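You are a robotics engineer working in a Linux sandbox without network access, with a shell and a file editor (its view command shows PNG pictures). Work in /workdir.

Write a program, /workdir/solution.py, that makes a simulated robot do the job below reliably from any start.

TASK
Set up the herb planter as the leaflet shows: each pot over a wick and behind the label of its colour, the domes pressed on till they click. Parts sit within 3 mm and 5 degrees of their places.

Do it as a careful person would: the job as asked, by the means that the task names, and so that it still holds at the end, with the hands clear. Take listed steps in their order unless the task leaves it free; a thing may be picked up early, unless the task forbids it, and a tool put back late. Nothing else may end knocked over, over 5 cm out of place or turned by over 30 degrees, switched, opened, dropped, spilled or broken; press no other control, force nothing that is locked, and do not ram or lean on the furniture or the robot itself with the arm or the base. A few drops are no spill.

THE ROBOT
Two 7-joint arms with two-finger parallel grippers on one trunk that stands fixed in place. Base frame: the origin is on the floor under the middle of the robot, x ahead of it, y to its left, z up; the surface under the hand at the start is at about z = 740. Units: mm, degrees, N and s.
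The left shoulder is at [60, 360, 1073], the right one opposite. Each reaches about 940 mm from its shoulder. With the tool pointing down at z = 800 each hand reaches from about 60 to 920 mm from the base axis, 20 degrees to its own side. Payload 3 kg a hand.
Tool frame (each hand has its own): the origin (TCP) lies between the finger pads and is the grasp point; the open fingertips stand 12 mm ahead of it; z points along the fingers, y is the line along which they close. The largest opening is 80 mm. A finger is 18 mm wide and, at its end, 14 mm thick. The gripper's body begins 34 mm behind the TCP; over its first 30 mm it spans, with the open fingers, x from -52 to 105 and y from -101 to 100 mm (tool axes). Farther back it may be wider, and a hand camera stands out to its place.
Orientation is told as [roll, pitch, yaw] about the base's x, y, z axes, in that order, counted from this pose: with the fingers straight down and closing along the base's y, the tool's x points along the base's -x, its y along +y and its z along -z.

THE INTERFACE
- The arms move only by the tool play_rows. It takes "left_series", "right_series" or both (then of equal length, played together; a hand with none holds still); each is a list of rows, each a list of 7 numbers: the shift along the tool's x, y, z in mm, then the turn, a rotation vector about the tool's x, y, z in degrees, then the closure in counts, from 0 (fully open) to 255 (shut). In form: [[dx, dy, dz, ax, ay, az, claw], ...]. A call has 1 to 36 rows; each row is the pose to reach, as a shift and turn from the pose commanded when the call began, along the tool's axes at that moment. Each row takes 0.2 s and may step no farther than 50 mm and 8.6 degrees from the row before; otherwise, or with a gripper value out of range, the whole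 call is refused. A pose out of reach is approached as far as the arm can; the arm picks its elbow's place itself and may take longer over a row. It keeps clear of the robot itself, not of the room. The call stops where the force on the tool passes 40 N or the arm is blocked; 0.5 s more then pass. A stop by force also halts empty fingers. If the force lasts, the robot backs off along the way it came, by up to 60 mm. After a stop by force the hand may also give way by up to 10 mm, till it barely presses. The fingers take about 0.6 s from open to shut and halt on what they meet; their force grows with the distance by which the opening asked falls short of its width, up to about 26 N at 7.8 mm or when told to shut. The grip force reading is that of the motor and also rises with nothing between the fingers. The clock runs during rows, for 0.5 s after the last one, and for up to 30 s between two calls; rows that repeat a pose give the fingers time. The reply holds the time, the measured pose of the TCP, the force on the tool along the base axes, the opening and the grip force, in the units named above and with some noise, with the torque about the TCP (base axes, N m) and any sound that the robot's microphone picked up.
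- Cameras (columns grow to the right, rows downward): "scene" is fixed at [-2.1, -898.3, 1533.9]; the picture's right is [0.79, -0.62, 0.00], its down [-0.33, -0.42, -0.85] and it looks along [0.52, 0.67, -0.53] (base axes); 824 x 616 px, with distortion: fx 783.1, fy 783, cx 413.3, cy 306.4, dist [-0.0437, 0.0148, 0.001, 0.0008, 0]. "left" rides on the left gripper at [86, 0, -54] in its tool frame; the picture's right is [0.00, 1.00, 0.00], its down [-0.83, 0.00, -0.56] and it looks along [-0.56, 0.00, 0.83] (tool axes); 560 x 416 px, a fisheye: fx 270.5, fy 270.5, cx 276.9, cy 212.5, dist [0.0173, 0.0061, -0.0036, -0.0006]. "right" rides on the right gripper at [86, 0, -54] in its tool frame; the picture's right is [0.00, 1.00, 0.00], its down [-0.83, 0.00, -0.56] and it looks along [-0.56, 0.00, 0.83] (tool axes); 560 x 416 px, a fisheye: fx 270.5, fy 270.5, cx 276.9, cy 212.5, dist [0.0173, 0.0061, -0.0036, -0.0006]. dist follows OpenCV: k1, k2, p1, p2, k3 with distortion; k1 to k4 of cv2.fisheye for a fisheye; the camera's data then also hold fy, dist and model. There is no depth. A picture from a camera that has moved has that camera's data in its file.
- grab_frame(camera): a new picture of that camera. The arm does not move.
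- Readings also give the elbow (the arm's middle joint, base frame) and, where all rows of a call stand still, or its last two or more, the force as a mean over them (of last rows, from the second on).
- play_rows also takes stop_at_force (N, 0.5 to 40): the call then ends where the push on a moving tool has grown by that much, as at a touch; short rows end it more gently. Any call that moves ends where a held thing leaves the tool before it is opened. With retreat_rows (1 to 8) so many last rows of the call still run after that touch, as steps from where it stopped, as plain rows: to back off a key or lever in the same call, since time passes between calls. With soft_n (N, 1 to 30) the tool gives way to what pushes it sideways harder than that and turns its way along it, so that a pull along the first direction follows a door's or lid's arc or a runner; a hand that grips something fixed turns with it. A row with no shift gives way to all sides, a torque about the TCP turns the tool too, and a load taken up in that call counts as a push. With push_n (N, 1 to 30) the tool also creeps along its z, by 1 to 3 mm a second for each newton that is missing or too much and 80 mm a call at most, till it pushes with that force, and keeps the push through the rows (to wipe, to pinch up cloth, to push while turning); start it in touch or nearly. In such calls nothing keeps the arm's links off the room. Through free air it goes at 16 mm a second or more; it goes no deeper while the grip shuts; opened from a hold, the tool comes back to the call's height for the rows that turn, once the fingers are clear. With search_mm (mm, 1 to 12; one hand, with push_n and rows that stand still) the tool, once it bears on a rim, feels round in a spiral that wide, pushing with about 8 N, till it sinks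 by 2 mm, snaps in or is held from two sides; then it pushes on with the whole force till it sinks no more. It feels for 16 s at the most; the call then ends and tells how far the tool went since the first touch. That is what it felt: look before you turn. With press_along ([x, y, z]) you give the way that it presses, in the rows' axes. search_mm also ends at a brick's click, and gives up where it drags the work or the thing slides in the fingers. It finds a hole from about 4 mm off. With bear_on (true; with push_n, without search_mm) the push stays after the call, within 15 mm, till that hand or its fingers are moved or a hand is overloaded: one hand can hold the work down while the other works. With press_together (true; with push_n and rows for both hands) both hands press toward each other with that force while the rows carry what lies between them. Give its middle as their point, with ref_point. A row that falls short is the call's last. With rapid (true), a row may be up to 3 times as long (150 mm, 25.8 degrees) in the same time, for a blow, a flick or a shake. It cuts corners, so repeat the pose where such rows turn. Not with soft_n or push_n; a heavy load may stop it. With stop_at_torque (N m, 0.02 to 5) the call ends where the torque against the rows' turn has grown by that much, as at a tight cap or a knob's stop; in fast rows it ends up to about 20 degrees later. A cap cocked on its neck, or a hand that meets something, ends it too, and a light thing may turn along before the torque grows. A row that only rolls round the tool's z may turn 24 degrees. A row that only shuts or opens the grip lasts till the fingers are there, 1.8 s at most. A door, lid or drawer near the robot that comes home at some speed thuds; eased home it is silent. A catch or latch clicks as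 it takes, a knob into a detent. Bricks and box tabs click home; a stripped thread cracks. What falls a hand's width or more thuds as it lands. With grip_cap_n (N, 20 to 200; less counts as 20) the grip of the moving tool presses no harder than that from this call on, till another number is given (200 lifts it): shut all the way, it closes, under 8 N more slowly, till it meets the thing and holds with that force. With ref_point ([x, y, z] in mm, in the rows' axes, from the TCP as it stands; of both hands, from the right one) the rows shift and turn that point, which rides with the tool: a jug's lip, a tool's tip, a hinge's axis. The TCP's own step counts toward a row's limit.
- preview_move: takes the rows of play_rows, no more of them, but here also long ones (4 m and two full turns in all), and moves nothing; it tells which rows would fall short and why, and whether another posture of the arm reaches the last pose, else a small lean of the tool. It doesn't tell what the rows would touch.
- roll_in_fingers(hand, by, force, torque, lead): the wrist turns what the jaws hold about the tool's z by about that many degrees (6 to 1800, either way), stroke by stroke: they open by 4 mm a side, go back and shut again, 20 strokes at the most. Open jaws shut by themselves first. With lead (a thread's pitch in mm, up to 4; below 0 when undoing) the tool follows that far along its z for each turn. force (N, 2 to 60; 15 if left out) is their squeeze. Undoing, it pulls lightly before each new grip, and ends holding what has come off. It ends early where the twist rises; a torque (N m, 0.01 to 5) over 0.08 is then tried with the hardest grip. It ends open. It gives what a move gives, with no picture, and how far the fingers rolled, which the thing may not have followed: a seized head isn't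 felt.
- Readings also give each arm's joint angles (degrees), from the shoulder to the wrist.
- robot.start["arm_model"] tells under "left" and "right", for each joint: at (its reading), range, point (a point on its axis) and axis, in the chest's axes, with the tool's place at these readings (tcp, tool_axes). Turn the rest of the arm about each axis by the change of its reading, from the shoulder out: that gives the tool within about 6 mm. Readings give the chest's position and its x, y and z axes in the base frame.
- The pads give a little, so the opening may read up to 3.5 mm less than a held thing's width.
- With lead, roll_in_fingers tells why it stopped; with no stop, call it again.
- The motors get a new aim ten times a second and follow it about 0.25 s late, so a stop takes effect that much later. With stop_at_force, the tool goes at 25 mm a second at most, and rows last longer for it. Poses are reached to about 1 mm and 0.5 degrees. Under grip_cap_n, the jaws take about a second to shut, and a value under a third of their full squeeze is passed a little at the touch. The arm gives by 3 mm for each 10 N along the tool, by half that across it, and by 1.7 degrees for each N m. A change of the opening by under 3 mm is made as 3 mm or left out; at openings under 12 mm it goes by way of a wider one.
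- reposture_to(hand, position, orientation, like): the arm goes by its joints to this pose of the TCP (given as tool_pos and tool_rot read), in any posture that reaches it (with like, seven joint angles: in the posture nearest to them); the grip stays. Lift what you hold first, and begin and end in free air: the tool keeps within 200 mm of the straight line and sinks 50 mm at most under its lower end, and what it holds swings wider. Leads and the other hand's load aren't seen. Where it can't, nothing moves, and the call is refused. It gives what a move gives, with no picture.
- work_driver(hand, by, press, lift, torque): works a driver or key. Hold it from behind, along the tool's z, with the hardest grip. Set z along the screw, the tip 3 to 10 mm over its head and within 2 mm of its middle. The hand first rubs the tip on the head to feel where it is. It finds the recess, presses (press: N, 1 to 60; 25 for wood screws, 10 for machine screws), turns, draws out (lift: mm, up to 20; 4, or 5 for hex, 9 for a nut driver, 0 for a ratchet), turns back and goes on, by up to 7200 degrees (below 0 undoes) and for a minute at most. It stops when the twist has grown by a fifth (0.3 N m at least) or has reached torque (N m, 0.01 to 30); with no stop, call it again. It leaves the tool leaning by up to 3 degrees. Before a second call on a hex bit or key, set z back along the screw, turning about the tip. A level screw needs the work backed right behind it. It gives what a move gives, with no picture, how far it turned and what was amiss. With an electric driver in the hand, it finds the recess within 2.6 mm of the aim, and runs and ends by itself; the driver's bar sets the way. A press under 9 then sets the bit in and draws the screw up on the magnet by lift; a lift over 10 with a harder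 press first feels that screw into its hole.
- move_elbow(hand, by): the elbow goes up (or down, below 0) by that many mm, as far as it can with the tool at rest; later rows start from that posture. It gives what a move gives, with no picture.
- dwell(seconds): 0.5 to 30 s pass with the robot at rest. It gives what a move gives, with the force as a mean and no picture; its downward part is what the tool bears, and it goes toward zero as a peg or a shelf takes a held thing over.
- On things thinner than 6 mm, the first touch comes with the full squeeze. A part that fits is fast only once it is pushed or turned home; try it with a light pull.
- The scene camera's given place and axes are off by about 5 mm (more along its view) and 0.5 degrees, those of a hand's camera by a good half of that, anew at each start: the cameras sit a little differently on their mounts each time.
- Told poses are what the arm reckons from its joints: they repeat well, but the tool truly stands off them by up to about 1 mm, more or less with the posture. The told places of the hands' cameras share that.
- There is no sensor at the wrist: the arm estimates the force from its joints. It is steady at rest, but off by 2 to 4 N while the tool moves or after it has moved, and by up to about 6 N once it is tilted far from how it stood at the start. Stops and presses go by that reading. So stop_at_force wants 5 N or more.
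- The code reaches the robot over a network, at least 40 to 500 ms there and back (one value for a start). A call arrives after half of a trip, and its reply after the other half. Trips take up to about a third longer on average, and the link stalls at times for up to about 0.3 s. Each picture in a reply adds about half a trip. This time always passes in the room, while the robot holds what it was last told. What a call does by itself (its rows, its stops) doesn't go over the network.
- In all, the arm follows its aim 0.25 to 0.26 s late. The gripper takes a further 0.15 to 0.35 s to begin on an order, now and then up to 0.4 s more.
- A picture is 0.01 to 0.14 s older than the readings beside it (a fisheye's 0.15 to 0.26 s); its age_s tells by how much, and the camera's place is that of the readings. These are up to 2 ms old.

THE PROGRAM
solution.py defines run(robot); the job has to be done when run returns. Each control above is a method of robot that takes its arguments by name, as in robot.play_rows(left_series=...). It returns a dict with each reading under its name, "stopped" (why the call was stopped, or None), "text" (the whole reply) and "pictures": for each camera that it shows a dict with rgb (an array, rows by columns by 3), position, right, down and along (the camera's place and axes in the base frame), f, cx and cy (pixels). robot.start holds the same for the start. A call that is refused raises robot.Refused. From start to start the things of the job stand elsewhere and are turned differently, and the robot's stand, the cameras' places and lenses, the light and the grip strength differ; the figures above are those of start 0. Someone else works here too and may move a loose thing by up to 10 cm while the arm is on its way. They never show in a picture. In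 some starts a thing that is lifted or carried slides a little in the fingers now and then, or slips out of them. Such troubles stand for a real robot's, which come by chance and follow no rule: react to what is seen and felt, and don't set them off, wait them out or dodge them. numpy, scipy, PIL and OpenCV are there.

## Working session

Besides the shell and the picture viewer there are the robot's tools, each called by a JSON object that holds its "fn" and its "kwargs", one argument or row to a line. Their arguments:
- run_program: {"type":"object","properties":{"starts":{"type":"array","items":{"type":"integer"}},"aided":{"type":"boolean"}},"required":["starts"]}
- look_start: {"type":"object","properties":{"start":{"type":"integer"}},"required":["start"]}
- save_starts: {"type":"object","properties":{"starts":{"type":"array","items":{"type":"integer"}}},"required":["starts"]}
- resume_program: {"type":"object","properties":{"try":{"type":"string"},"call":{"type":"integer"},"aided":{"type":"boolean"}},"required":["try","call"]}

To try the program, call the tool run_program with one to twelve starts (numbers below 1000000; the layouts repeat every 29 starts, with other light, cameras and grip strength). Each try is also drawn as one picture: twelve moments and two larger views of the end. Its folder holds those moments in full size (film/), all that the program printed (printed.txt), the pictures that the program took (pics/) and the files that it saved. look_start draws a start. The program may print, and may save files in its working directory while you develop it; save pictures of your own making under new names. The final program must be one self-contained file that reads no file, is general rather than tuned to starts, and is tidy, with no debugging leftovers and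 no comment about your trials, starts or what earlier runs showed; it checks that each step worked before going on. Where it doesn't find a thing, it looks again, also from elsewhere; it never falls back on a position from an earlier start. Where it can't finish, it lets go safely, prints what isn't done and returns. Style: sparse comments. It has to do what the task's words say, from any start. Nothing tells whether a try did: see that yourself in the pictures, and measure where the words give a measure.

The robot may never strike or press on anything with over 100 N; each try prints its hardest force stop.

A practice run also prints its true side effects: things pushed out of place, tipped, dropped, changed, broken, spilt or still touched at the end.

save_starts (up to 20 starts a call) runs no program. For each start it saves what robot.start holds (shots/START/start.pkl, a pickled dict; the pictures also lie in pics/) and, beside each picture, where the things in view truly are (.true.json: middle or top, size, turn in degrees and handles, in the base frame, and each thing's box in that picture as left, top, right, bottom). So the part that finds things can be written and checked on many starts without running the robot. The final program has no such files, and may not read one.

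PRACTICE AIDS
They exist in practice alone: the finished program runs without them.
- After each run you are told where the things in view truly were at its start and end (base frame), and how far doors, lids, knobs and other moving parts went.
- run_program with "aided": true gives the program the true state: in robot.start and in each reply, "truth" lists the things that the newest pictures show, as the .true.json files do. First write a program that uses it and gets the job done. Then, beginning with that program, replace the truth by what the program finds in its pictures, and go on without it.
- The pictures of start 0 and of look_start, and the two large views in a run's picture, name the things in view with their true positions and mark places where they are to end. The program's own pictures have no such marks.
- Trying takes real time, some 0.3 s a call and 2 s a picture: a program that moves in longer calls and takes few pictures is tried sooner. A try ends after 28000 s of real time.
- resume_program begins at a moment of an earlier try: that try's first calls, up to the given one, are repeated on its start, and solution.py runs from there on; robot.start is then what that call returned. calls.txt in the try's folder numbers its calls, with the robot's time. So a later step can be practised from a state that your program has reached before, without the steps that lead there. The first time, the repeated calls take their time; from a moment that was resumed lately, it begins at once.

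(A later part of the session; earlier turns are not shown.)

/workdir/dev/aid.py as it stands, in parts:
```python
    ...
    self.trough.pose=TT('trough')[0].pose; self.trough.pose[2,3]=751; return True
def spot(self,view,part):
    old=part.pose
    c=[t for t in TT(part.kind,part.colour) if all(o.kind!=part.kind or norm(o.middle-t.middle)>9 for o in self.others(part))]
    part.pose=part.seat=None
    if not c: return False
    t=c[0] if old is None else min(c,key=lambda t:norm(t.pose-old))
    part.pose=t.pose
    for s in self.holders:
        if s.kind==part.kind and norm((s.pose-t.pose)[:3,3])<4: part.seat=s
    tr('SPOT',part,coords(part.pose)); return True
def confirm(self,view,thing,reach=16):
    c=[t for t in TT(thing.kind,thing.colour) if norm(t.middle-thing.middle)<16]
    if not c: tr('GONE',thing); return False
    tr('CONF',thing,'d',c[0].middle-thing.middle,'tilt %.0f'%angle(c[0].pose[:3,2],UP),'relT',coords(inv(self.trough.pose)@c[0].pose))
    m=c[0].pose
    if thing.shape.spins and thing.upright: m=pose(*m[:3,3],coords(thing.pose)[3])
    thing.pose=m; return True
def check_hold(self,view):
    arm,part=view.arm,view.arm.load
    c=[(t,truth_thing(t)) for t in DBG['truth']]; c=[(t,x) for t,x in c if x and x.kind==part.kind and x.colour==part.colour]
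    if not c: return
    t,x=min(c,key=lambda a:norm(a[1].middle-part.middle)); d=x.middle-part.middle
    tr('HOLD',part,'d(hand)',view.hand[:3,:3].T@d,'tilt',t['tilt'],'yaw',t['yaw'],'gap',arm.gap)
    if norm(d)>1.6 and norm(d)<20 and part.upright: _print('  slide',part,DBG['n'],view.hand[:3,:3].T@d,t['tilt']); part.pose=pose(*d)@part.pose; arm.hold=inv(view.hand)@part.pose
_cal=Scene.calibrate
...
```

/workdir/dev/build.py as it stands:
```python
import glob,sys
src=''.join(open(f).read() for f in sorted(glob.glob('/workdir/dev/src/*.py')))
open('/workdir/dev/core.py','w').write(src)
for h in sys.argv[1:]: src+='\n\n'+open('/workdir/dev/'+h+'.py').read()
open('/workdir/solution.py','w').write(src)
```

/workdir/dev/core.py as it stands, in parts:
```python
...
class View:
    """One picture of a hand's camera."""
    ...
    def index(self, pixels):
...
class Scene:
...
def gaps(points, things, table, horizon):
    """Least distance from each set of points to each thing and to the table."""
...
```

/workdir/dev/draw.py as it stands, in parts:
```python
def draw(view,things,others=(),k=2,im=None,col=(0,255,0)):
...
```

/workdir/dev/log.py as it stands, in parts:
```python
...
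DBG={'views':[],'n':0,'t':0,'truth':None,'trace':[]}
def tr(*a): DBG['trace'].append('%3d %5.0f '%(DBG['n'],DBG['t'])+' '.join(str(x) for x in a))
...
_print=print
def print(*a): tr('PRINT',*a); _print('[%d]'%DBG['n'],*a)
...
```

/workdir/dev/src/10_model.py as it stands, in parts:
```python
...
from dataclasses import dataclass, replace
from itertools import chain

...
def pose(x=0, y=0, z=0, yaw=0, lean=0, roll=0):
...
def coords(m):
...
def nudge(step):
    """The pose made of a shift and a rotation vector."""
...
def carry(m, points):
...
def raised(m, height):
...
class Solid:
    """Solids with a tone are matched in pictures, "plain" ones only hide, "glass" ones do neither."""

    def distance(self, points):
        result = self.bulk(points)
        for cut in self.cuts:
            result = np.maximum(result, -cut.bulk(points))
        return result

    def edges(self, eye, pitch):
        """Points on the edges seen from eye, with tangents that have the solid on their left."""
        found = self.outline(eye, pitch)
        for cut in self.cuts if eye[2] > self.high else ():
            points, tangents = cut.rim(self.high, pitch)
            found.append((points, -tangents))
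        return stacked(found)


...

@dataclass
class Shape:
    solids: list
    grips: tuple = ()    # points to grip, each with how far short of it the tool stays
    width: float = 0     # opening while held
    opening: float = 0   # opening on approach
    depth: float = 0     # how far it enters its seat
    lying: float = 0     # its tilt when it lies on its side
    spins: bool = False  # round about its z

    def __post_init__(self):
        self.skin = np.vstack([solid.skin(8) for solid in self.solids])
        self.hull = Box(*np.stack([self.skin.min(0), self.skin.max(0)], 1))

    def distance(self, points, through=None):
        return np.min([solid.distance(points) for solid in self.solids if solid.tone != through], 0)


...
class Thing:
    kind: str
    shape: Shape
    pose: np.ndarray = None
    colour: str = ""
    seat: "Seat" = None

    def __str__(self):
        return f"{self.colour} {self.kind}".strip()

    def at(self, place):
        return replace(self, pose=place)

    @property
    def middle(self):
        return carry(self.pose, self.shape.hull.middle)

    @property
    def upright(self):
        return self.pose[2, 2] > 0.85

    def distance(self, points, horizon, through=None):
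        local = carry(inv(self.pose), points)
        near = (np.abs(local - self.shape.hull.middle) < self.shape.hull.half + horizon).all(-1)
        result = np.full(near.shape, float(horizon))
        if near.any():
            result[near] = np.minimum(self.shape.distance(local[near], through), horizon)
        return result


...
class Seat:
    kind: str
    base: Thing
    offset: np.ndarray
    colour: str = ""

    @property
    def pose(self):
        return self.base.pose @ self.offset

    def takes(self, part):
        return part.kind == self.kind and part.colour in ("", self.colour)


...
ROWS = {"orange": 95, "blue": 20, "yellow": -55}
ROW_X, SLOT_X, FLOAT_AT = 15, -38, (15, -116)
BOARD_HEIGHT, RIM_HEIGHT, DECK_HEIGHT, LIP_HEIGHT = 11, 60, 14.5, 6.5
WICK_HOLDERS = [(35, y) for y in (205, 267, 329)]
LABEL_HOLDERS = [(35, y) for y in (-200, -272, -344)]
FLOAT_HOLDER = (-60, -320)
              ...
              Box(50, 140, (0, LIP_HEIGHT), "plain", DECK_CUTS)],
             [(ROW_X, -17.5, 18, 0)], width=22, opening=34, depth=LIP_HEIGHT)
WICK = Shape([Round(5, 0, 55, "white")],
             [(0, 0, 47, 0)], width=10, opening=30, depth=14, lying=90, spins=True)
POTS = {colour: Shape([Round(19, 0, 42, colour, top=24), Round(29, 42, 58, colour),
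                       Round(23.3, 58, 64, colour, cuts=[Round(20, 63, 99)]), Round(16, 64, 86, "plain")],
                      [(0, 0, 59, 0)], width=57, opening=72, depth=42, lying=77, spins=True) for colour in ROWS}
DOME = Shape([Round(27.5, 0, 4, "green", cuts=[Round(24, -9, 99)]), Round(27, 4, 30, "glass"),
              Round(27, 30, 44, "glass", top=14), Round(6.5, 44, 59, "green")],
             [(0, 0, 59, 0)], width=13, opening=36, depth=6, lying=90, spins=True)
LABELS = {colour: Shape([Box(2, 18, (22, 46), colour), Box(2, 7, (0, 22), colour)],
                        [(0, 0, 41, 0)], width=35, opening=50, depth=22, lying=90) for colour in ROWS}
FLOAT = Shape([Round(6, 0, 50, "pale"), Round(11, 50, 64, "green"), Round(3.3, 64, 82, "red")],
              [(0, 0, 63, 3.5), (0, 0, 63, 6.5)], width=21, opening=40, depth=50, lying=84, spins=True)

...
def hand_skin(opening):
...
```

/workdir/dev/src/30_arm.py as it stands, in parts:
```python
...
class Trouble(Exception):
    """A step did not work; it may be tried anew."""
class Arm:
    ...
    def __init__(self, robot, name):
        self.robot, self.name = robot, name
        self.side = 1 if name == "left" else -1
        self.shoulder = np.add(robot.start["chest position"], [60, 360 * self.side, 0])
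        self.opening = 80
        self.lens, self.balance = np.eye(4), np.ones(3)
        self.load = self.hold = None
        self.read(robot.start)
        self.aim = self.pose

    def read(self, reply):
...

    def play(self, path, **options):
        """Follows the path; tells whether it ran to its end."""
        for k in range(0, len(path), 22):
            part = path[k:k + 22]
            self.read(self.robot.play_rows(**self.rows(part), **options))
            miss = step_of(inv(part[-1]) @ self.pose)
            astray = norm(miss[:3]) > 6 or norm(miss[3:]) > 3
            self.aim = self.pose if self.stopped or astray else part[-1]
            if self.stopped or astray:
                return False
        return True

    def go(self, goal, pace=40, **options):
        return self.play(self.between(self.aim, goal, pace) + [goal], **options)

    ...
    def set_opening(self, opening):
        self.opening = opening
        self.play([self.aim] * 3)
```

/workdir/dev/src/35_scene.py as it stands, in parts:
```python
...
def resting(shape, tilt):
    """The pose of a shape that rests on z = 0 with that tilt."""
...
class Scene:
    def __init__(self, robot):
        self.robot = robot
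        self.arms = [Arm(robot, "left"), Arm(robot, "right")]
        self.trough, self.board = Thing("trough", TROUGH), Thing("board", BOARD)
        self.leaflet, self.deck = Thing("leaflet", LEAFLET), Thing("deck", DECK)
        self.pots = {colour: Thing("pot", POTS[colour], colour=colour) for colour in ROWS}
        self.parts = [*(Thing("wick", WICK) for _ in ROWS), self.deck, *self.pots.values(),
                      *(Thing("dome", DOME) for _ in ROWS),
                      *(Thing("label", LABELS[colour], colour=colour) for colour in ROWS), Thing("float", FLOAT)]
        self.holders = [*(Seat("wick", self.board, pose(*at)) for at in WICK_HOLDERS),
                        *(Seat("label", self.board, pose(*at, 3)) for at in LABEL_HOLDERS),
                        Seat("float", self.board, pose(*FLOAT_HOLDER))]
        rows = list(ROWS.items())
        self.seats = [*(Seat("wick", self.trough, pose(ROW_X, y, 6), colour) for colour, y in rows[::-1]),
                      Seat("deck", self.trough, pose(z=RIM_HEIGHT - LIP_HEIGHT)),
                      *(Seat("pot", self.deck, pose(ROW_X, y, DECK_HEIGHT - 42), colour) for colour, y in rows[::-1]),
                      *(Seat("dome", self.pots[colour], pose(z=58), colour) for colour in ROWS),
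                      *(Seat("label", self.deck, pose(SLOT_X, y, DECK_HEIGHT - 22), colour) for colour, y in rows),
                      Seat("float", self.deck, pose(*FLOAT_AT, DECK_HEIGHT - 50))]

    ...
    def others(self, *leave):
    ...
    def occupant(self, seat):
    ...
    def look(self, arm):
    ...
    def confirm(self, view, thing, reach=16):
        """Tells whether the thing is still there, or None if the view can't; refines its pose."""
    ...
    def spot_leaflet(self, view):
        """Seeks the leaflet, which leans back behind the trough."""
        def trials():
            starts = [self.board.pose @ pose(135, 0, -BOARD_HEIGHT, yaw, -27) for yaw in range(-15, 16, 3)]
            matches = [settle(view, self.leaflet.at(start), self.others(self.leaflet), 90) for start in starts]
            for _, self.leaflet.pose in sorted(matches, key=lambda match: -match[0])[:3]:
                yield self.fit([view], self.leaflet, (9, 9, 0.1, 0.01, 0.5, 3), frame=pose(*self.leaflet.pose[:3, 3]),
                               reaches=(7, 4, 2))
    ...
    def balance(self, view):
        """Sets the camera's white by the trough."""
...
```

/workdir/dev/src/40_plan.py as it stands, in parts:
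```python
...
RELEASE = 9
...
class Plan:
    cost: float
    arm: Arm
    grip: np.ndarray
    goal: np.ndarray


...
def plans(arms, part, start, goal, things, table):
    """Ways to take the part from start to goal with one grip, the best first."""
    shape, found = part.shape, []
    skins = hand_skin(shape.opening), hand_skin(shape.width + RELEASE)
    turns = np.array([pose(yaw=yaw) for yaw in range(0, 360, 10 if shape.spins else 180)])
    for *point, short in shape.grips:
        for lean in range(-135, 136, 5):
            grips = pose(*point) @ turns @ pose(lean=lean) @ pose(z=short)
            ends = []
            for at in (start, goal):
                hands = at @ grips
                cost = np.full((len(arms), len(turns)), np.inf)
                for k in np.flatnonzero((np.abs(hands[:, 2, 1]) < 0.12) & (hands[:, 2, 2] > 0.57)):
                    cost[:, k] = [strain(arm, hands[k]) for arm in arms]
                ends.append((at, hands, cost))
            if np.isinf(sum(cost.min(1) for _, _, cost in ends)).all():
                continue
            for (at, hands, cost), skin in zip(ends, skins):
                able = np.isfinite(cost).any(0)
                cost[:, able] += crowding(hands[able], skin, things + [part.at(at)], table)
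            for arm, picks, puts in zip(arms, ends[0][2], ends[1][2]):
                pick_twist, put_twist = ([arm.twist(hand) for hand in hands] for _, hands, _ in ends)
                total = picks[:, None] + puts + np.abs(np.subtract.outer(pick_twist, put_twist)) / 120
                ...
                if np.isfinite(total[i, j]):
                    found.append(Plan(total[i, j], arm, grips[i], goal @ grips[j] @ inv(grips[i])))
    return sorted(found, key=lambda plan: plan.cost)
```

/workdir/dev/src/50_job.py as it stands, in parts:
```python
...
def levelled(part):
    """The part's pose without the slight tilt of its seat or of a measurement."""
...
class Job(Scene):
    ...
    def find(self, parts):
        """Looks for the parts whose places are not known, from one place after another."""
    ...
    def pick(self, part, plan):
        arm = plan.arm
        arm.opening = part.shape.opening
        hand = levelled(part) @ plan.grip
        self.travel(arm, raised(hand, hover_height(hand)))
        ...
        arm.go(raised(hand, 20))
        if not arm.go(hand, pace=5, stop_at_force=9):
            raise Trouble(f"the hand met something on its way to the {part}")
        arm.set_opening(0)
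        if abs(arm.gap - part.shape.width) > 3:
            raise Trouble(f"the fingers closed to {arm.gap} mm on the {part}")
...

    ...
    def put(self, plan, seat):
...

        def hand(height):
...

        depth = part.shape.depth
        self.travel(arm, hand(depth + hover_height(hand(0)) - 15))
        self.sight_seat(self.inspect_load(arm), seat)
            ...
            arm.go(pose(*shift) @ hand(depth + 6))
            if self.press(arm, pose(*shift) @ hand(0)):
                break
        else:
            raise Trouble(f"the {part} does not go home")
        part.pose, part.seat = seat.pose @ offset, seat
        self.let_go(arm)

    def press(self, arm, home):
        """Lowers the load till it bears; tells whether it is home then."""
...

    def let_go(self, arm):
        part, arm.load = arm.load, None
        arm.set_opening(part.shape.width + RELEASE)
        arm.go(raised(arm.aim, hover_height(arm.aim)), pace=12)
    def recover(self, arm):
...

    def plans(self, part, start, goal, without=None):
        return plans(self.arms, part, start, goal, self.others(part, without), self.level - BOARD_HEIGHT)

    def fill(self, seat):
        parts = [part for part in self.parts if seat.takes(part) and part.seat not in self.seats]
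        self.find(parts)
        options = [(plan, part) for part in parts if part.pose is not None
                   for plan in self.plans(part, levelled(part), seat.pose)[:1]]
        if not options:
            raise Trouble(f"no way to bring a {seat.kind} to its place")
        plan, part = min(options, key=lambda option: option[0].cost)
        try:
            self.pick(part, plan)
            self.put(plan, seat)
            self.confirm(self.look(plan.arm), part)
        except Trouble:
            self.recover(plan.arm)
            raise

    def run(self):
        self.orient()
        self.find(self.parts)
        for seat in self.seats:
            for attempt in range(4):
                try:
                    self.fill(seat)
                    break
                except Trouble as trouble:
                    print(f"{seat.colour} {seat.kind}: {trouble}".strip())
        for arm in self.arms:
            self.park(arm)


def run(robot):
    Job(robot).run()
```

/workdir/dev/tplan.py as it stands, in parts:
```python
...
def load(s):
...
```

View /workdir/runs/006_start5/film.png

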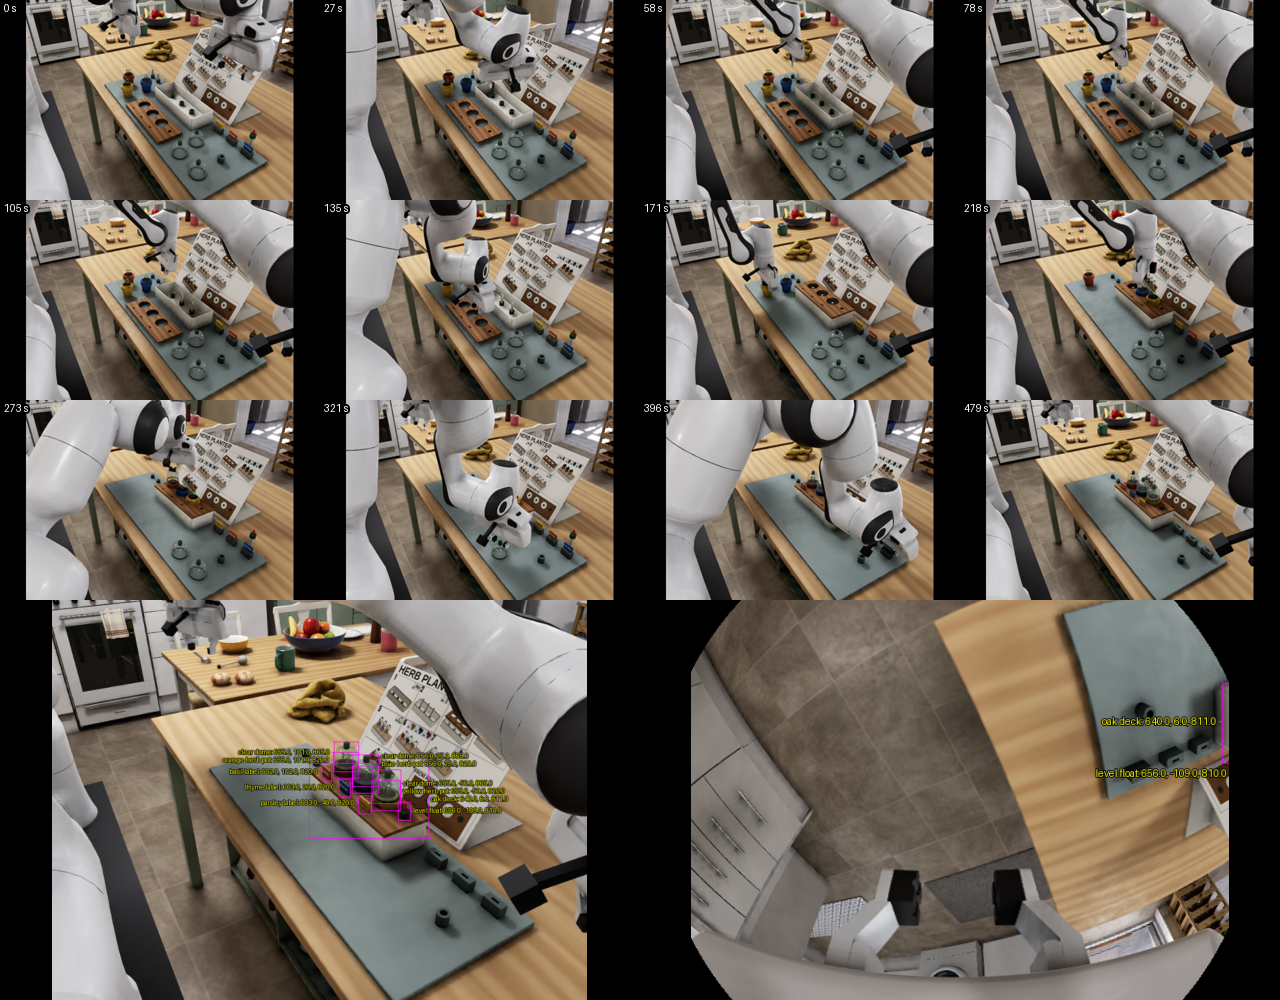

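```bash
cd /workdir/runs/006_start5; grep -E 'CAL|CONF.*relT' trace.txt | grep -v 'd \[0. 0. 0.\]' | cut -c1-170; awk '$1>=76 && $1<=93 || $1>=208 && $1<=222' trace.txt | cut -c1-230
```

```text
  9    15 CAL [3.28, -1.3, -0.38, 0.04, -0.21, 0.44] [[0.78, -1.34, -0.71, -0.54, -0.09, -0.04], [-0.01, 0.29, -0.14, -0.51, -0.03, -0.26]]
 20    35 CAL [-0.97, 0.79, -2.74, -0.52, 0.28, 0.26] [[0.1, 0.41, -0.24, 0.38, -0.01, -0.23], [-0.57, -1.07, 0.18, 0.36, -0.08, 0.25]]
 41    72 CONF wick d [0.  0.  0.2] tilt 0 relT [ 15.  -55.    6.2 -30.   -0.    0. ]
 59   101 CONF wick d [ 0.   0.  -0.2] tilt 0 relT [ 15.   20.    5.8 -19.   -0.    0. ]
 77   127 CONF wick d [ 0.   0.  -0.2] tilt 0 relT [15.  95.   5.8 -9.  -0.   0. ]
 96   156 CONF deck d [ 0.   1.  -0.4] tilt 0 relT [ 0.   1.  53.1  0.  -0.   0. ]
115   190 CONF yellow pot d [ 0.  -1.   0.4] tilt 0 relT [ 15. -55.  26. -20.  -0.   0.]
133   218 CONF blue pot d [ 0.  -1.   0.4] tilt 0 relT [ 15.  20.  26. -23.  -0.   0.]
151   246 CONF orange pot d [0.  0.  0.4] tilt 0 relT [ 15.  96.  26. -20.  -0.   0.]
170   280 CONF dome d [-1.   0.   0.2] tilt 0 relT [ 14.   96.   84.2 -80.   -0.    0. ]
189   312 CONF dome d [ 0.  -1.   0.2] tilt 0 relT [15.  19.  84.2 30.  -0.   0. ]
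208   341 CONF dome d [ 1.  -0.   0.2] tilt 0 relT [ 16.  -55.   84.2  11.   -0.    0. ]
238   387 CONF orange label d [0.  0.  0.4] tilt 0 relT [-38.  96.  46.   0.  -0.   0.]
256   417 CONF blue label d [1.  0.  0.4] tilt 0 relT [-37.  21.  46.   0.  -0.   0.]
274   444 CONF yellow label d [1.  0.  0.4] tilt 0 relT [-37. -54.  46.   0.  -0.   0.]
292   475 CONF float d [1.  1.  0.4] tilt 0 relT [  16. -114.   18. -120.   -0.    0.]
 76   127     l let_go 6 [655.  100.  850.3 -20.   -5.    0. ] miss [ 0.1 -0.4  0.1] gap 19.8 F [ 0.9  0.7 -0.5] q [18 36  5 99 -4 49  6] OK 
 77   127 LOOK 27 fill<run left
 77   127 CONF wick d [ 0.   0.  -0.2] tilt 0 relT [15.  95.   5.8 -9.  -0.   0. ]
 77   127 PICK deck right cost 15.0 [490.    5.  751.1   0.   -0.    0. ] grip [ 15.  -17.5  18.    0.   -0.    0. ]
 78   131     l park 15 [ 490.  570. 1021.   25.   -0.    0.] miss [-0.2  0.9 -0.2] gap 19.8 F [0.4 0.4 0.8] q [ -9  -8 -16 136  -3  52   1] OK 
 79   135     r travel 17 [505.  -12.5 819.1   0.   -0.    0. ] miss [-0.6  0.2 -1.2] gap 33.6 F [ 0.4 -0.3 -0.7] q [ 24  27  12 123 -11  29  46] OK 
 80   135 LOOK 28 pick<pick right
 80   135 CONF deck d [0. 0. 0.] tilt 0 relT [-150.     0.     0.1    0.    -0.     0. ]
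 81   137     r pick 3 [505.  -12.5 793.1   0.   -0.    0. ] miss [-0.6 -0.3 -1.4] gap 33.6 F [ 0.1  0.6 -0.3] q [ 25  30  11 123 -12  27  47] OK 
 82   137 LOOK 29 pick<pick right
 82   137 CONF deck d [0. 0. 0.] tilt 0 relT [-150.     0.     0.1    0.    -0.     0. ]
 83   138     r pick 2 [505.  -12.5 789.1   0.   -0.    0. ] miss [-0.7 -0.2 -1.2] gap 33.6 F [-0.2  0.3 -0.8] q [ 25  31  11 122 -13  26  47] OK 
 84   140     r pick 6 [505.  -12.5 769.1   0.   -0.    0. ] miss [-0.6 -0.2 -1.6] gap 33.6 F [ 0.6  1.5 -0.9] q [ 26  34  10 122 -13  24  47] OK 
 85   142     r pick 3 [505.  -12.5 769.1   0.   -0.    0. ] miss [-0.7 -0.2 -1.5] gap 21.6 F [ 0.6  1.4 -0.4] q [ 26  34  10 122 -13  24  47] OK 
 86   145     r pick 11 [505.  -12.5 835.1   0.   -0.    0. ] miss [-0.5 -0.3 -1.7] gap 21.6 F [-0.2  0.6 -2.2] q [ 24  25  13 124 -10  31  45] OK 
 87   145 LOOK 30 inspect_load<pick right
 87   145 HOLD deck d(hand) [0.4 0.2 1.7] tilt 0 yaw -90.0 gap 21.6
 88   148     r travel 11 [654.6 -12.7 862.3   0.   -0.    0. ] miss [-0.2  0.7 -1.5] gap 21.6 F [ 0.7  0.9 -2.3] q [20 39 11 93 -9 48 35] OK 
 89   148 LOOK 31 inspect_load<put right
 89   148 HOLD deck d(hand) [ 0.2  0.3 -0.1] tilt 0 yaw -90.0 gap 21.6
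 90   150     r put 4 [654.6 -12.7 837.3   0.   -0.    0. ] miss [-0.4  0.3 -1.8] gap 21.6 F [ 0.1  0.3 -1.3] q [21 41 10 93 -9 45 36] OK 
 91   150 LOOK 32 inspect_load<put right
 91   150 HOLD deck d(hand) [ 0.4 -0.3  0.2] tilt 0 yaw -90.0 gap 21.6
 92   151     r put 2 [654.6 -12.7 833.3   0.   -0.    0. ] miss [-0.5  0.3 -1.2] gap 21.6 F [-0.1  0.1 -2.4] q [21 42 10 93 -9 45 36] OK 
 93   153     r press 7 [654.6 -12.7 817.2   0.   -0.    0. ] miss [-0.1  0.7  3.4] gap 21.6 F [-0.2 -0.3  1.4] q [ 21  43  10  93 -10  44  36] STOP stopped in row 7 (right hand): the force on the tool changed 
208   341 LOOK 69 fill<run right
208   341 CONF dome d [ 1.  -0.   0.2] tilt 0 relT [ 16.  -55.   84.2  11.   -0.    0. ]
208   341 PICK orange label right cost 11.1 [ 675. -267.  754.    0.   -0.    0.] grip [ 0.  0. 41.  0. 20.  0.]
209   344     r travel 12 [ 675. -267.  871.    0.   20.    0.] miss [ 1.1  0.5 -0.3] gap 49.6 F [-0.3 -0.1 -1.6] q [  9  24  -1 125 -11  10  18] OK 
210   344 LOOK 70 pick<pick right
210   344 CONF orange label d [0. 0. 0.] tilt 0 relT [  35. -272.    3.    0.   -0.    0.]
211   346     r pick 5 [ 675. -267.  819.    0.   20.    0.] miss [ 1.1  0.6 -0.6] gap 49.6 F [-0.4  0.6 -1.7] q [ 11  31  -3 123 -11   4  20] OK 
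212   346 LOOK 71 pick<pick right
212   346 CONF orange label d [0. 0. 0.] tilt 0 relT [  35. -272.    3.    0.   -0.    0.]
213   348     r pick 2 [ 675. -267.  815.    0.   20.    0.] miss [ 1.2  0.6 -0.3] gap 49.6 F [-0.1  1.2 -0.9] q [ 11  32  -3 123 -11   4  20] OK 
214   350     r pick 6 [ 675. -267.  795.    0.   20.    0.] miss [ 1.2  0.2 -0.2] gap 49.6 F [ 0.2 -0.2 -1. ] q [ 11  35  -4 122 -11   2  20] OK 
215   351     r pick 3 [ 675. -267.  795.    0.   20.    0.] miss [ 1.3  0.1 -0.1] gap 36.0 F [ 0.3  0.  -1.6] q [ 11  35  -4 122 -11   2  20] OK 
216   353     r pick 11 [ 675. -267.  861.    0.   20.    0.] miss [  1.1   0.3 -14.7] gap 0.0 F [-1.1 -0.5 -1.7] q [ 10  27  -2 124 -11   7  19] STOP stopped in row 8 (right hand): the held thing left the tool; 
217   355     r let_go 3 [ 676.1 -266.7  846.3    0.    20.2    0. ] miss [ 0.1 -0.1 -0.1] gap 43.8 F [-1.1 -0.6 -1.9] q [ 10  27  -2 124 -11   7  19] OK 
218   357     r let_go 8 [ 676.1 -266.7  922.6    0.    20.2    0. ] miss [-0.3 -0.4  0.2] gap 43.8 F [ 0.5  0.8 -2.2] q [  8  18   0 125  -9  16  16] OK 
218   357 PRINT orange label: the orange label slipped out of the fingers
219   359     r travel 5 [ 590.  -245.  1001.    12.2   -0.     0. ] miss [ 0.  -0.4  0.3] gap 43.8 F [ 0.9 -0.1  0.3] q [  6   3   6 124   0  51   0] OK 
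220   359 LOOK 72 look_from<find right
220   359 SPOT orange label [ 675. -267.  754.    0.   -0.    0.]
220   359 PICK orange label right cost 11.1 [ 675. -267.  754.    0.   -0.    0.] grip [ 0.  0. 41.  0. 20.  0.]
221   361     r travel 5 [ 675. -267.  871.    0.   20.    0.] miss [ 0.1  0.1 -0.1] gap 49.8 F [-0.8 -0.8 -1.5] q [ 10  24  -2 125 -10  10  17] OK 
222   361 LOOK 73 pick<pick right
222   361 CONF orange label d [0. 0. 0.] tilt 0 relT [  35. -272.    3.    0.   -0.    0.]
```

```bash
cd /workdir/dev/src
python3 - <<'EOF'
import re
p='10_model.py'; s=open(p).read()
s=s.replace("    depth: float = 0     # how far it enters its seat\n","")
s=re.sub(r", depth=\w+","",s)
s=s.replace('''    offset: np.ndarray
    colour: str = ""
''','''    offset: np.ndarray
    depth: float = 0  # how far a part enters it; none for a bare spot
    colour: str = ""
''')
s=s.replace("DECK_HEIGHT, LIP_HEIGHT = 11, 60, 14.5, 6.5","DECK_HEIGHT, LIP_HEIGHT = 11, 60, 14.7, 6.7")
open(p,'w').write(s)
p='35_scene.py'; s=open(p).read()
a=s.index("        self.holders = "); b=s.index("    @property\n    def level")
s=s[:a]+'''        self.holders = [*(Seat("wick", self.board, pose(*at), 16) for at in WICK_HOLDERS),
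                        *(Seat("label", self.board, pose(*at, 3), 22) for at in LABEL_HOLDERS),
                        Seat("float", self.board, pose(*FLOAT_HOLDER), 25)]
        rows = list(ROWS.items())
        self.seats = [*(Seat("wick", self.trough, pose(ROW_X, y, 6), 14, c) for c, y in rows[::-1]),
                      Seat("deck", self.trough, pose(z=RIM_HEIGHT - LIP_HEIGHT), LIP_HEIGHT),
                      *(Seat("pot", self.deck, pose(ROW_X, y, DECK_HEIGHT - 42), 42, c) for c, y in rows[::-1]),
                      *(Seat("dome", self.pots[c], pose(z=58), 6, c) for c in ROWS),
                      *(Seat("label", self.deck, pose(SLOT_X, y, DECK_HEIGHT - 22), 22, c) for c, y in rows),
                      Seat("float", self.deck, pose(*FLOAT_AT, DECK_HEIGHT - 50), 50)]

'''+s[b:]
open(p,'w').write(s)
p='30_arm.py'; s=open(p).read()
s=s.replace('''            self.aim = self.pose if self.stopped or astray else part[-1]
            if self.stopped or astray:
                return False
''','''            if self.stopped or astray:
                self.aim = self.pose
                return False
            # Rows count from the pose last commanded, which is only known through the readings.
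            self.aim = part[-1] @ nudge(miss * trim)
''').replace("def play(self, path, **options):","def play(self, path, trim=0.6, **options):").replace("self.play([self.aim] * 3)","self.play([self.aim] * 3, trim=0)")
open(p,'w').write(s)
p='50_job.py'; s=open(p).read()
s=s.replace("        depth = part.shape.depth\n","        depth = seat.depth\n").replace("self.press(arm, pose(*shift) @ hand(0))","self.press(arm, pose(*shift) @ hand(0), seat)")
s=s.replace("part.pose, part.seat = seat.pose @ offset, seat\n","part.pose, part.seat = seat.pose @ offset, seat if depth else None\n")
a=s.index("    def press("); b=s.index("    def let_go")
s=s[:a]+'''    def press(self, arm, home, seat):
        """Lowers the load till it bears; tells whether it is home then."""
        clicks = seat.base.kind == "pot"
        for force in (20, 28, 36) if clicks else (8, 14, 22):
            arm.go(raised(home, -1 - force / 3), pace=3, trim=0, stop_at_force=force)
            short = arm.pose[2, 3] - home[2, 3]
            if "snap" in arm.heard if clicks else short < (2 if seat.depth else 5):
                return True
            if short > seat.depth - 2.5:
                return False
        return False

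'''+s[b:]
s=s.replace("pace=5, stop_at_force=9","pace=5, trim=0, stop_at_force=9")
a=s.index("    def plans("); b=s.index("    def run(self)")
s=s[:a]+'''    def plans(self, part, start, goal, without=None):
        return plans(self.arms, part, start, goal, self.others(part, without), self.level - BOARD_HEIGHT)

    def stopovers(self, part):
        """Free places to put a part for a while."""
        yield from (seat for seat in self.holders if seat.kind == part.kind and not self.occupant(seat))
        rests = [np.eye(4)] if part.kind in ("deck", "pot", "dome") else []
        if not part.upright:
            lying = resting(part.shape, part.shape.lying)
            rests += [pose(yaw=yaw) @ pose(*-part.at(lying).middle[:2]) @ lying for yaw in range(0, 360, 45)]
        for y in (0, -80, 80, -200, 200, -300, 300):
            for x, rest in product((-150, -100), rests):
                spot = Seat(part.kind, self.board, pose(x, y) @ rest)
                skin = carry(raised(spot.pose, 13), part.shape.skin)
                if gaps(skin, self.others(part), -np.inf, 12).min() >= 12:
                    yield spot
        if part.kind in ("wick", "label"):
            yield from (seat for seat in self.seats if seat.kind == part.kind and not self.occupant(seat))

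    def moves(self, parts, seat):
        """The next move towards filling the seat: straight there, else a neighbour aside, else by a stopover."""
        direct = [(part, plan, seat) for part in parts for plan in self.plans(part, levelled(part), seat.pose)[:1]]
        yield from sorted(direct, key=lambda move: move[1].cost)
        loose = [other for other in self.parts if other.pose is not None and other.seat is None and other not in parts]
        for part, other in product(parts, loose):
            if norm(other.middle - part.middle) < 200 and self.plans(part, levelled(part), seat.pose, other):
                for stop in self.stopovers(other):
                    if norm(stop.pose[:3, 3] - other.middle) > 50:
                        yield from ((other, plan, stop) for plan in self.plans(other, levelled(other), stop.pose)[:1])
        for part in parts:
            for stop in self.stopovers(part):
                if self.plans(part, stop.pose, seat.pose):
                    yield from ((part, plan, stop) for plan in self.plans(part, levelled(part), stop.pose)[:1])

    def done(self, seat):
        part = self.occupant(seat)
        return part is not None and seat.takes(part)

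    def fill(self, seat):
        earlier = self.seats[:self.seats.index(seat)]
        parts = [part for part in self.parts if seat.takes(part) and part.seat not in earlier]
        self.find(parts)
        move = next(self.moves([part for part in parts if part.pose is not None], seat), None)
        if not move:
            raise Trouble(f"no way to bring a {seat.kind} to its place")
        part, plan, target = move
        try:
            self.pick(part, plan)
            self.put(plan, target)
            self.confirm(self.look(plan.arm), part)
        except Trouble:
            self.recover(plan.arm)
            raise

'''+s[b:]
s=s.replace('''            for attempt in range(4):
                try:
                    self.fill(seat)
                    break
''','''            for attempt in range(5):
                try:
                    if not self.done(seat):
                        self.fill(seat)
''')
open(p,'w').write(s)
p='10_model.py'; s=open(p).read()
s=s.replace("import chain","import chain, product"); open(p,'w').write(s)
EOF
cd /workdir; python3 dev/build.py
cat > dev/tplan2.py <<'EOF'
from tplan import *
np.set_printoptions(precision=0,suppress=True,linewidth=200)
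for s in map(int,sys.argv[1:]):
    r,L=load(s); S=Job(r); t0=time.time(); out=[]
    S.trough.pose=S.board.pose=[t for t in L if t.kind=='trough'][0].pose
    for p in S.parts:
        t=[t for t in L if t.kind==p.kind and t.colour==p.colour][0]; L.remove(t); p.pose=t.pose
        if not p.upright: p.pose=raised(p.pose,740-carry(p.pose,p.shape.skin)[:,2].min())
        for h in S.holders:
            if h.kind==p.kind and norm((h.pose-p.pose)[:3,3])<3: p.seat=h
    V=[View(r.start['pictures'][a.name],a) for a in S.arms]
    for v in V: S.balance(v)
    V=[View(r.start['pictures'][a.name],a) for a in S.arms]
    if any(S.spot_leaflet(v) for v in V[::-1]): out.append(str(coords(inv(S.board.pose)@S.leaflet.pose)[[0,1,3]]))
    else: out.append('NOLEAF'); S.leaflet.pose=S.board.pose@pose(115,0,-11,lean=-27)
    for seat in S.seats:
        for k in range(4):
            if S.done(seat): break
            earlier=S.seats[:S.seats.index(seat)]
            m=next(S.moves([p for p in S.parts if seat.takes(p) and p.seat not in earlier],seat),None)
            if not m: out.append(seat.kind+':NONE'); break
            p,a,tg=m; u=coords(levelled(p)@a.grip); v=coords(a.goal@a.grip)
            if tg is not seat or a.cost>17 or not p.upright: out.append('%s%s:%s%.0f/%d,%d>%d,%d'%('*'*(tg is not seat),p.kind[:2],a.arm.name[0],a.cost,round(u[3]),round(u[4]),round(v[3]),round(v[4]))+(str(coords(tg.offset)[[0,1,3,4]]) if tg is not seat else ''))
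            p.pose=a.goal; p.seat=tg if tg.depth else None
    print(s,S.trough.pose[:2,3],'%.0fs'%(time.time()-t0),' '.join(out),flush=True)
EOF
(python3 dev/tplan2.py $(seq 0 14) > /tmp/p1 2>&1 & python3 dev/tplan2.py $(seq 15 28) > /tmp/p2 2>&1; wait); cat /tmp/p1 /tmp/p2
```

```text
0 [790. -45.] 11s [109.  59.  -3.] de:r18/0,10>0,10
1 [740.  55.] 17s [146.  54.  -6.]
2 [790. -45.] 62s [168. -66.  16.] de:r18/0,10>0,10 *do:r6/9,0>30,0[-150.    0.    0.   -0.] float:NONE
3 [690.   5.] 23s [133. -20.  -2.]
4 [690. -95.] 23s [105. 102.  -0.] la:r17/0,15>0,15
5 [640.   5.] 26s [103.  17.   1.]
6 [640. -45.] 123s [162.  23. -10.] float:NONE
7 [690.  55.] 23s [148.   1.   4.]
8 [740.   5.] 19s [143. -58.  -8.]
9 [690. 105.] 23s [167.  23.  -1.]
10 [790.  55.] 21s [147. -98.   9.] de:l24/-7,-10>180,-10 *do:r6/17,0>40,0[-150.    0.    0.   -0.] *fl:r3/8,0>10,0[ -60. -320.    0.   -0.]
11 [590. -95.] 27s [139. -33.  -2.]
12 [740. -95.] 18s [173.  50. -16.]
13 [790.   5.] 18s [118. -32.   1.] de:r20/0,15>0,15 *do:r6/10,0>30,0[-150.    0.    0.   -0.]
14 [590.  55.] 26s [134. -47.   2.] la:r17/180,0>180,0
15 [740.   5.] 17s [147.  -4.  -1.]
16 [690. 105.] 23s [160.  57.  -4.]
17 [590.   5.] 26s [163.  67.  -4.]
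18 [640.   5.] 25s [160.   1.   3.]
19 [640. -45.] 31s [176. -10.  -9.] *fl:r8/7,1>135,1[-121.  -29.  135.  -84.] fl:r18/135,-39>60,45
20 [740. -45.] 19s [144. -26.  11.]
21 [740. -95.] 18s [145.  -6.   7.] de:r19/13,0>180,0
22 [590.  55.] 28s [172. -27.   8.]
23 [690.   5.] 24s [147.  26.  14.]
24 [690. -45.] 24s [151.  21.  -4.] de:l19/-167,0>0,0
25 [640.  55.] 24s [135.  80.  -1.] de:l18/-167,0>0,0 fl:r20/95,-29>60,55
26 [640. -45.] 26s [121. -59.  -4.]
27 [640. -45.] 25s [141. -45.   0.]
28 [690. -45.] 21s [142.  59.  -5.] fl:r19/-95,-39>60,45
```

```bash
cd /workdir; python3 - <<'EOF'
p='dev/src/35_scene.py'; s=open(p).read()
s=s.replace("starts = [self.board.pose @ pose(135, 0, -BOARD_HEIGHT, yaw, -27) for yaw in range(-15, 16, 3)]","starts = [self.board.pose @ pose(140, y, -BOARD_HEIGHT, yaw, -27)\n                      for y in (-60, 60) for yaw in range(-21, 22, 3)]").replace("self.others(self.leaflet), 90)","self.others(self.leaflet), 75)")
open(p,'w').write(s)
EOF
python3 dev/build.py; cat > /tmp/f.py <<'EOF'
import sys; sys.path.insert(0,'dev')
from tplan import *
exec(open('/workdir/dev/draw.py').read())
np.set_printoptions(precision=0,suppress=True,linewidth=200)
ims=[];out={}
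for s in (2,6,19,25,28,4):
    r,L=load(s); S=Job(r); S.trough.pose=S.board.pose=[t for t in L if t.kind=='trough'][0].pose
    a=S.arms[1]; S.balance(View(r.start['pictures']['right'],a)); v=View(r.start['pictures']['right'],a)
    f=S.parts[-1]; S.spot(v,f); S.spot_leaflet(v); t=[t for t in L if t.kind=='float'][0]
    print(s,f.pose is not None and coords(inv(S.board.pose)@f.pose),coords(inv(S.board.pose)@t.pose),coords(inv(S.board.pose)@S.leaflet.pose))
    out[s]=f.pose
    ims.append(draw(v,[x for x in(f,S.leaflet) if x.pose is not None],[S.trough],k=1))
pickle.dump(out,open('/tmp/fl.pkl','wb'))
cv2.imwrite('/tmp/a.png',np.vstack([np.hstack(ims[:3]),np.hstack(ims[3:])]))
EOF
python3 /tmp/f.py
```

```text
2 [-194. -404.   -5.  -80.  -84.   -0.] [-160. -472.   -5.  136.  -84.    0.] [168. -66. -11.  16. -27.   0.]
6 [  82. -213.   -5.   -6.  -84.    0.] [  81. -214.   -5.   -6.  -84.   -0.] [162.  23. -11. -10. -28.  -0.]
19 [  79. -291.   -5.    3.  -84.   -0.] [  81. -295.   -5.    7.  -84.   -0.] [176. -10. -11.  -9. -26.   0.]
25 False [-156. -483.   -5.   95.  -84.   -0.] [135.  80. -11.  -1. -27.   0.]
28 [-188. -402.   -5.  -92.  -84.   -0.] [-186. -401.   -5.  -95.  -84.    0.] [142.  59. -11.  -5. -27.  -0.]
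4 [  -3. -308.   -0.    0.    0.   -0.] [   1. -310.    0.  111.   -0.    0.] [105. 102. -11.  -1. -29.  -0.]
```

View /tmp/a.png

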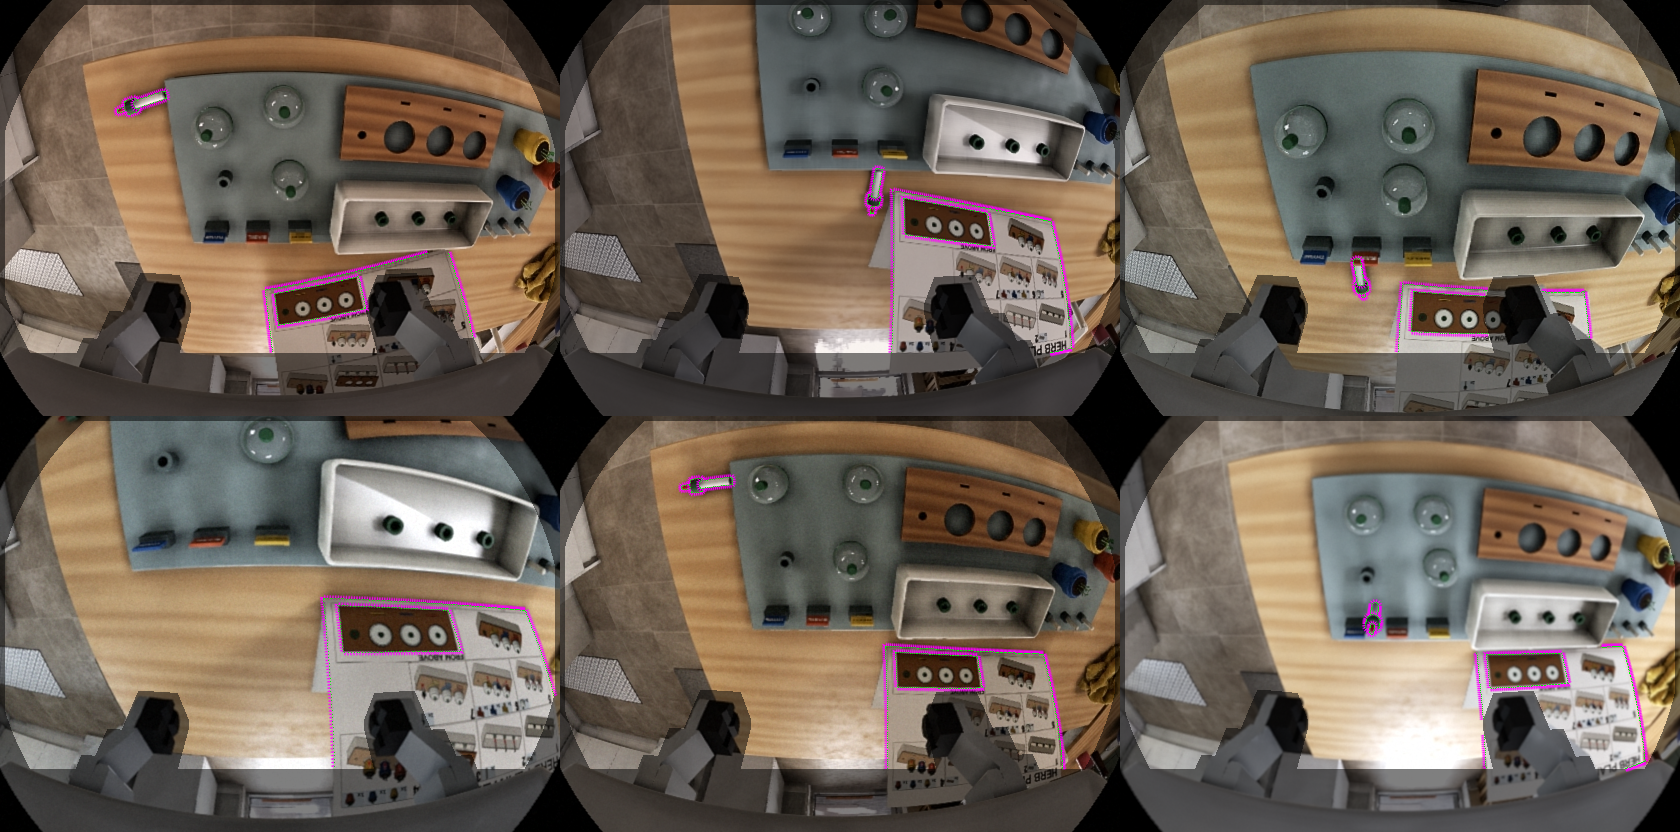

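```bash
cd /workdir; python3 - <<'EOF'
import re
p='dev/src/10_model.py'; s=open(p).read()
s=s.replace('''@dataclass
class Shape:
    solids: list
    grips: tuple = ()    # points to grip, each with how far short of it the tool stays
    width: float = 0     # opening while held
    opening: float = 0   # opening on approach
''','''@dataclass
class Grip:
    point: tuple
    width: float      # opening while it holds
    opening: float    # opening on approach
    short: float = 0  # how far short of the point the tool stays


@dataclass
class Shape:
    solids: list
    grips: tuple = ()
''')
s=s.replace("[(ROW_X, -17.5, 18, 0)], width=22, opening=34","[Grip((ROW_X, -17.5, 18), 22, 34)]")
s=s.replace("[(0, 0, 47, 0)], width=10, opening=30","[Grip((0, 0, 47), 10, 30)]")
s=s.replace("[(0, 0, 59, 0)], width=57, opening=72","[Grip((0, 0, 59), 57, 72)]")
s=s.replace("[(0, 0, 59, 0)], width=13, opening=36","[Grip((0, 0, 59), 13, 36)]")
s=s.replace("[(0, 0, 41, 0)], width=35, opening=50","[Grip((0, 0, 41), 35.5, 50)]")
s=s.replace("[(0, 0, 63, 3.5), (0, 0, 63, 6.5)], width=21, opening=40, ","[Grip((0, 0, 63), 21, 40, 3.5), Grip((0, 0, 63), 21, 36, 6.5), Grip((0, 0, 37), 11.5, 26, 5)],\n              ")
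open(p,'w').write(s)
p='dev/src/40_plan.py'; s=open(p).read()
s=s.replace("    grip: np.ndarray\n    goal: np.ndarray\n","    grip: Grip\n    hand: np.ndarray  # in the part's frame\n    goal: np.ndarray\n")
s=s.replace("    skins = hand_skin(shape.opening), hand_skin(shape.width + RELEASE)\n","")
s=s.replace("    for *point, short in shape.grips:\n","    for grip in shape.grips:\n        skins = hand_skin(grip.opening), hand_skin(grip.width + RELEASE)\n")
s=s.replace("grips = pose(*point) @ turns @ pose(lean=lean) @ pose(z=short)","holds = pose(*grip.point) @ turns @ pose(lean=lean) @ pose(z=grip.short)").replace("hands = at @ grips","hands = at @ holds")
s=s.replace("Plan(total[i, j], arm, grips[i], goal @ grips[j] @ inv(grips[i]))","Plan(total[i, j], arm, grip, holds[i], goal @ holds[j] @ inv(holds[i]))")
open(p,'w').write(s)
p='dev/src/50_job.py'; s=open(p).read()
s=s.replace("plan.grip","plan.hand").replace("arm.opening = part.shape.opening","arm.opening, arm.width = plan.grip.opening, plan.grip.width").replace("part.shape.width","arm.width")
s=s.replace("        part, arm.load = arm.load, None\n","        arm.load = None\n")
open(p,'w').write(s)
p='dev/src/30_arm.py'; s=open(p).read()
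s=s.replace("self.load = self.hold = None","self.load = self.hold = self.width = None"); open(p,'w').write(s)
EOF
sed -i 's/a\.grip/a.hand/g; s/plan\.grip/plan.hand/g' dev/tplan2.py dev/log.py
python3 - <<'EOF'
p='/workdir/dev/tplan2.py'; s=open(p).read()
s=s.replace("        if not p.upright: p.pose=raised","        if not p.upright: p.pose=pickle.load(open('/tmp/fl.pkl','rb'))[s] if s!=25 else S.board.pose@pose(-160,-401,0,-90,-84)\n        if not p.upright: p.pose=raised")
open(p,'w').write(s)
p='/workdir/dev/aid.py'; s=open(p).read()
s=s.replace("def spot(self,view,part):\n","_spot,_confirm=Scene.spot,Scene.confirm\ndef spot(self,view,part):\n").replace("    part.pose=t.pose\n","    if not t.upright:\n        r=_spot(self,view,part); tr('SPOTV',part,r and coords(part.pose),'truth',t.middle,coords(t.pose)); _print('  lying',part,DBG['n'],t.middle,r and part.middle); return r\n    part.pose=t.pose\n")
s=s.replace("    m=c[0].pose\n","    if not c[0].upright: return _confirm(self,view,thing)\n    m=c[0].pose\n")
s=s.replace("norm(d)>1.6 and","norm(d)>2 and")
open(p,'w').write(s)
EOF
python3 dev/build.py truth log aid; (python3 dev/tplan2.py 2 6 > /tmp/p1 2>&1 & python3 dev/tplan2.py 19 25 28 > /tmp/p2 2>&1; wait); cat /tmp/p1 /tmp/p2
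```

```text
2 [790. -45.] 18s [168. -66.  16.] de:r18/0,10>0,10 *do:r6/9,0>30,0[-150.    0.    0.   -0.] fl:r19/-80,-39>60,45
6 [640. -45.] 33s [162.  23. -10.] *fl:r21/-6,-4>135,-4[-121.  -29.  135.  -84.] fl:r19/135,-39>60,45
19 [640. -45.] 33s [176. -10.  -9.] *fl:r9/3,1>135,1[-121.  -29.  135.  -84.] fl:r19/135,-39>60,45
25 [640.  55.] 22s [135.  80.  -1.] de:l18/-167,0>0,0 fl:r19/-90,-39>60,45
28 [690. -45.] 20s [142.  59.  -5.] fl:r19/-92,-39>60,45
```

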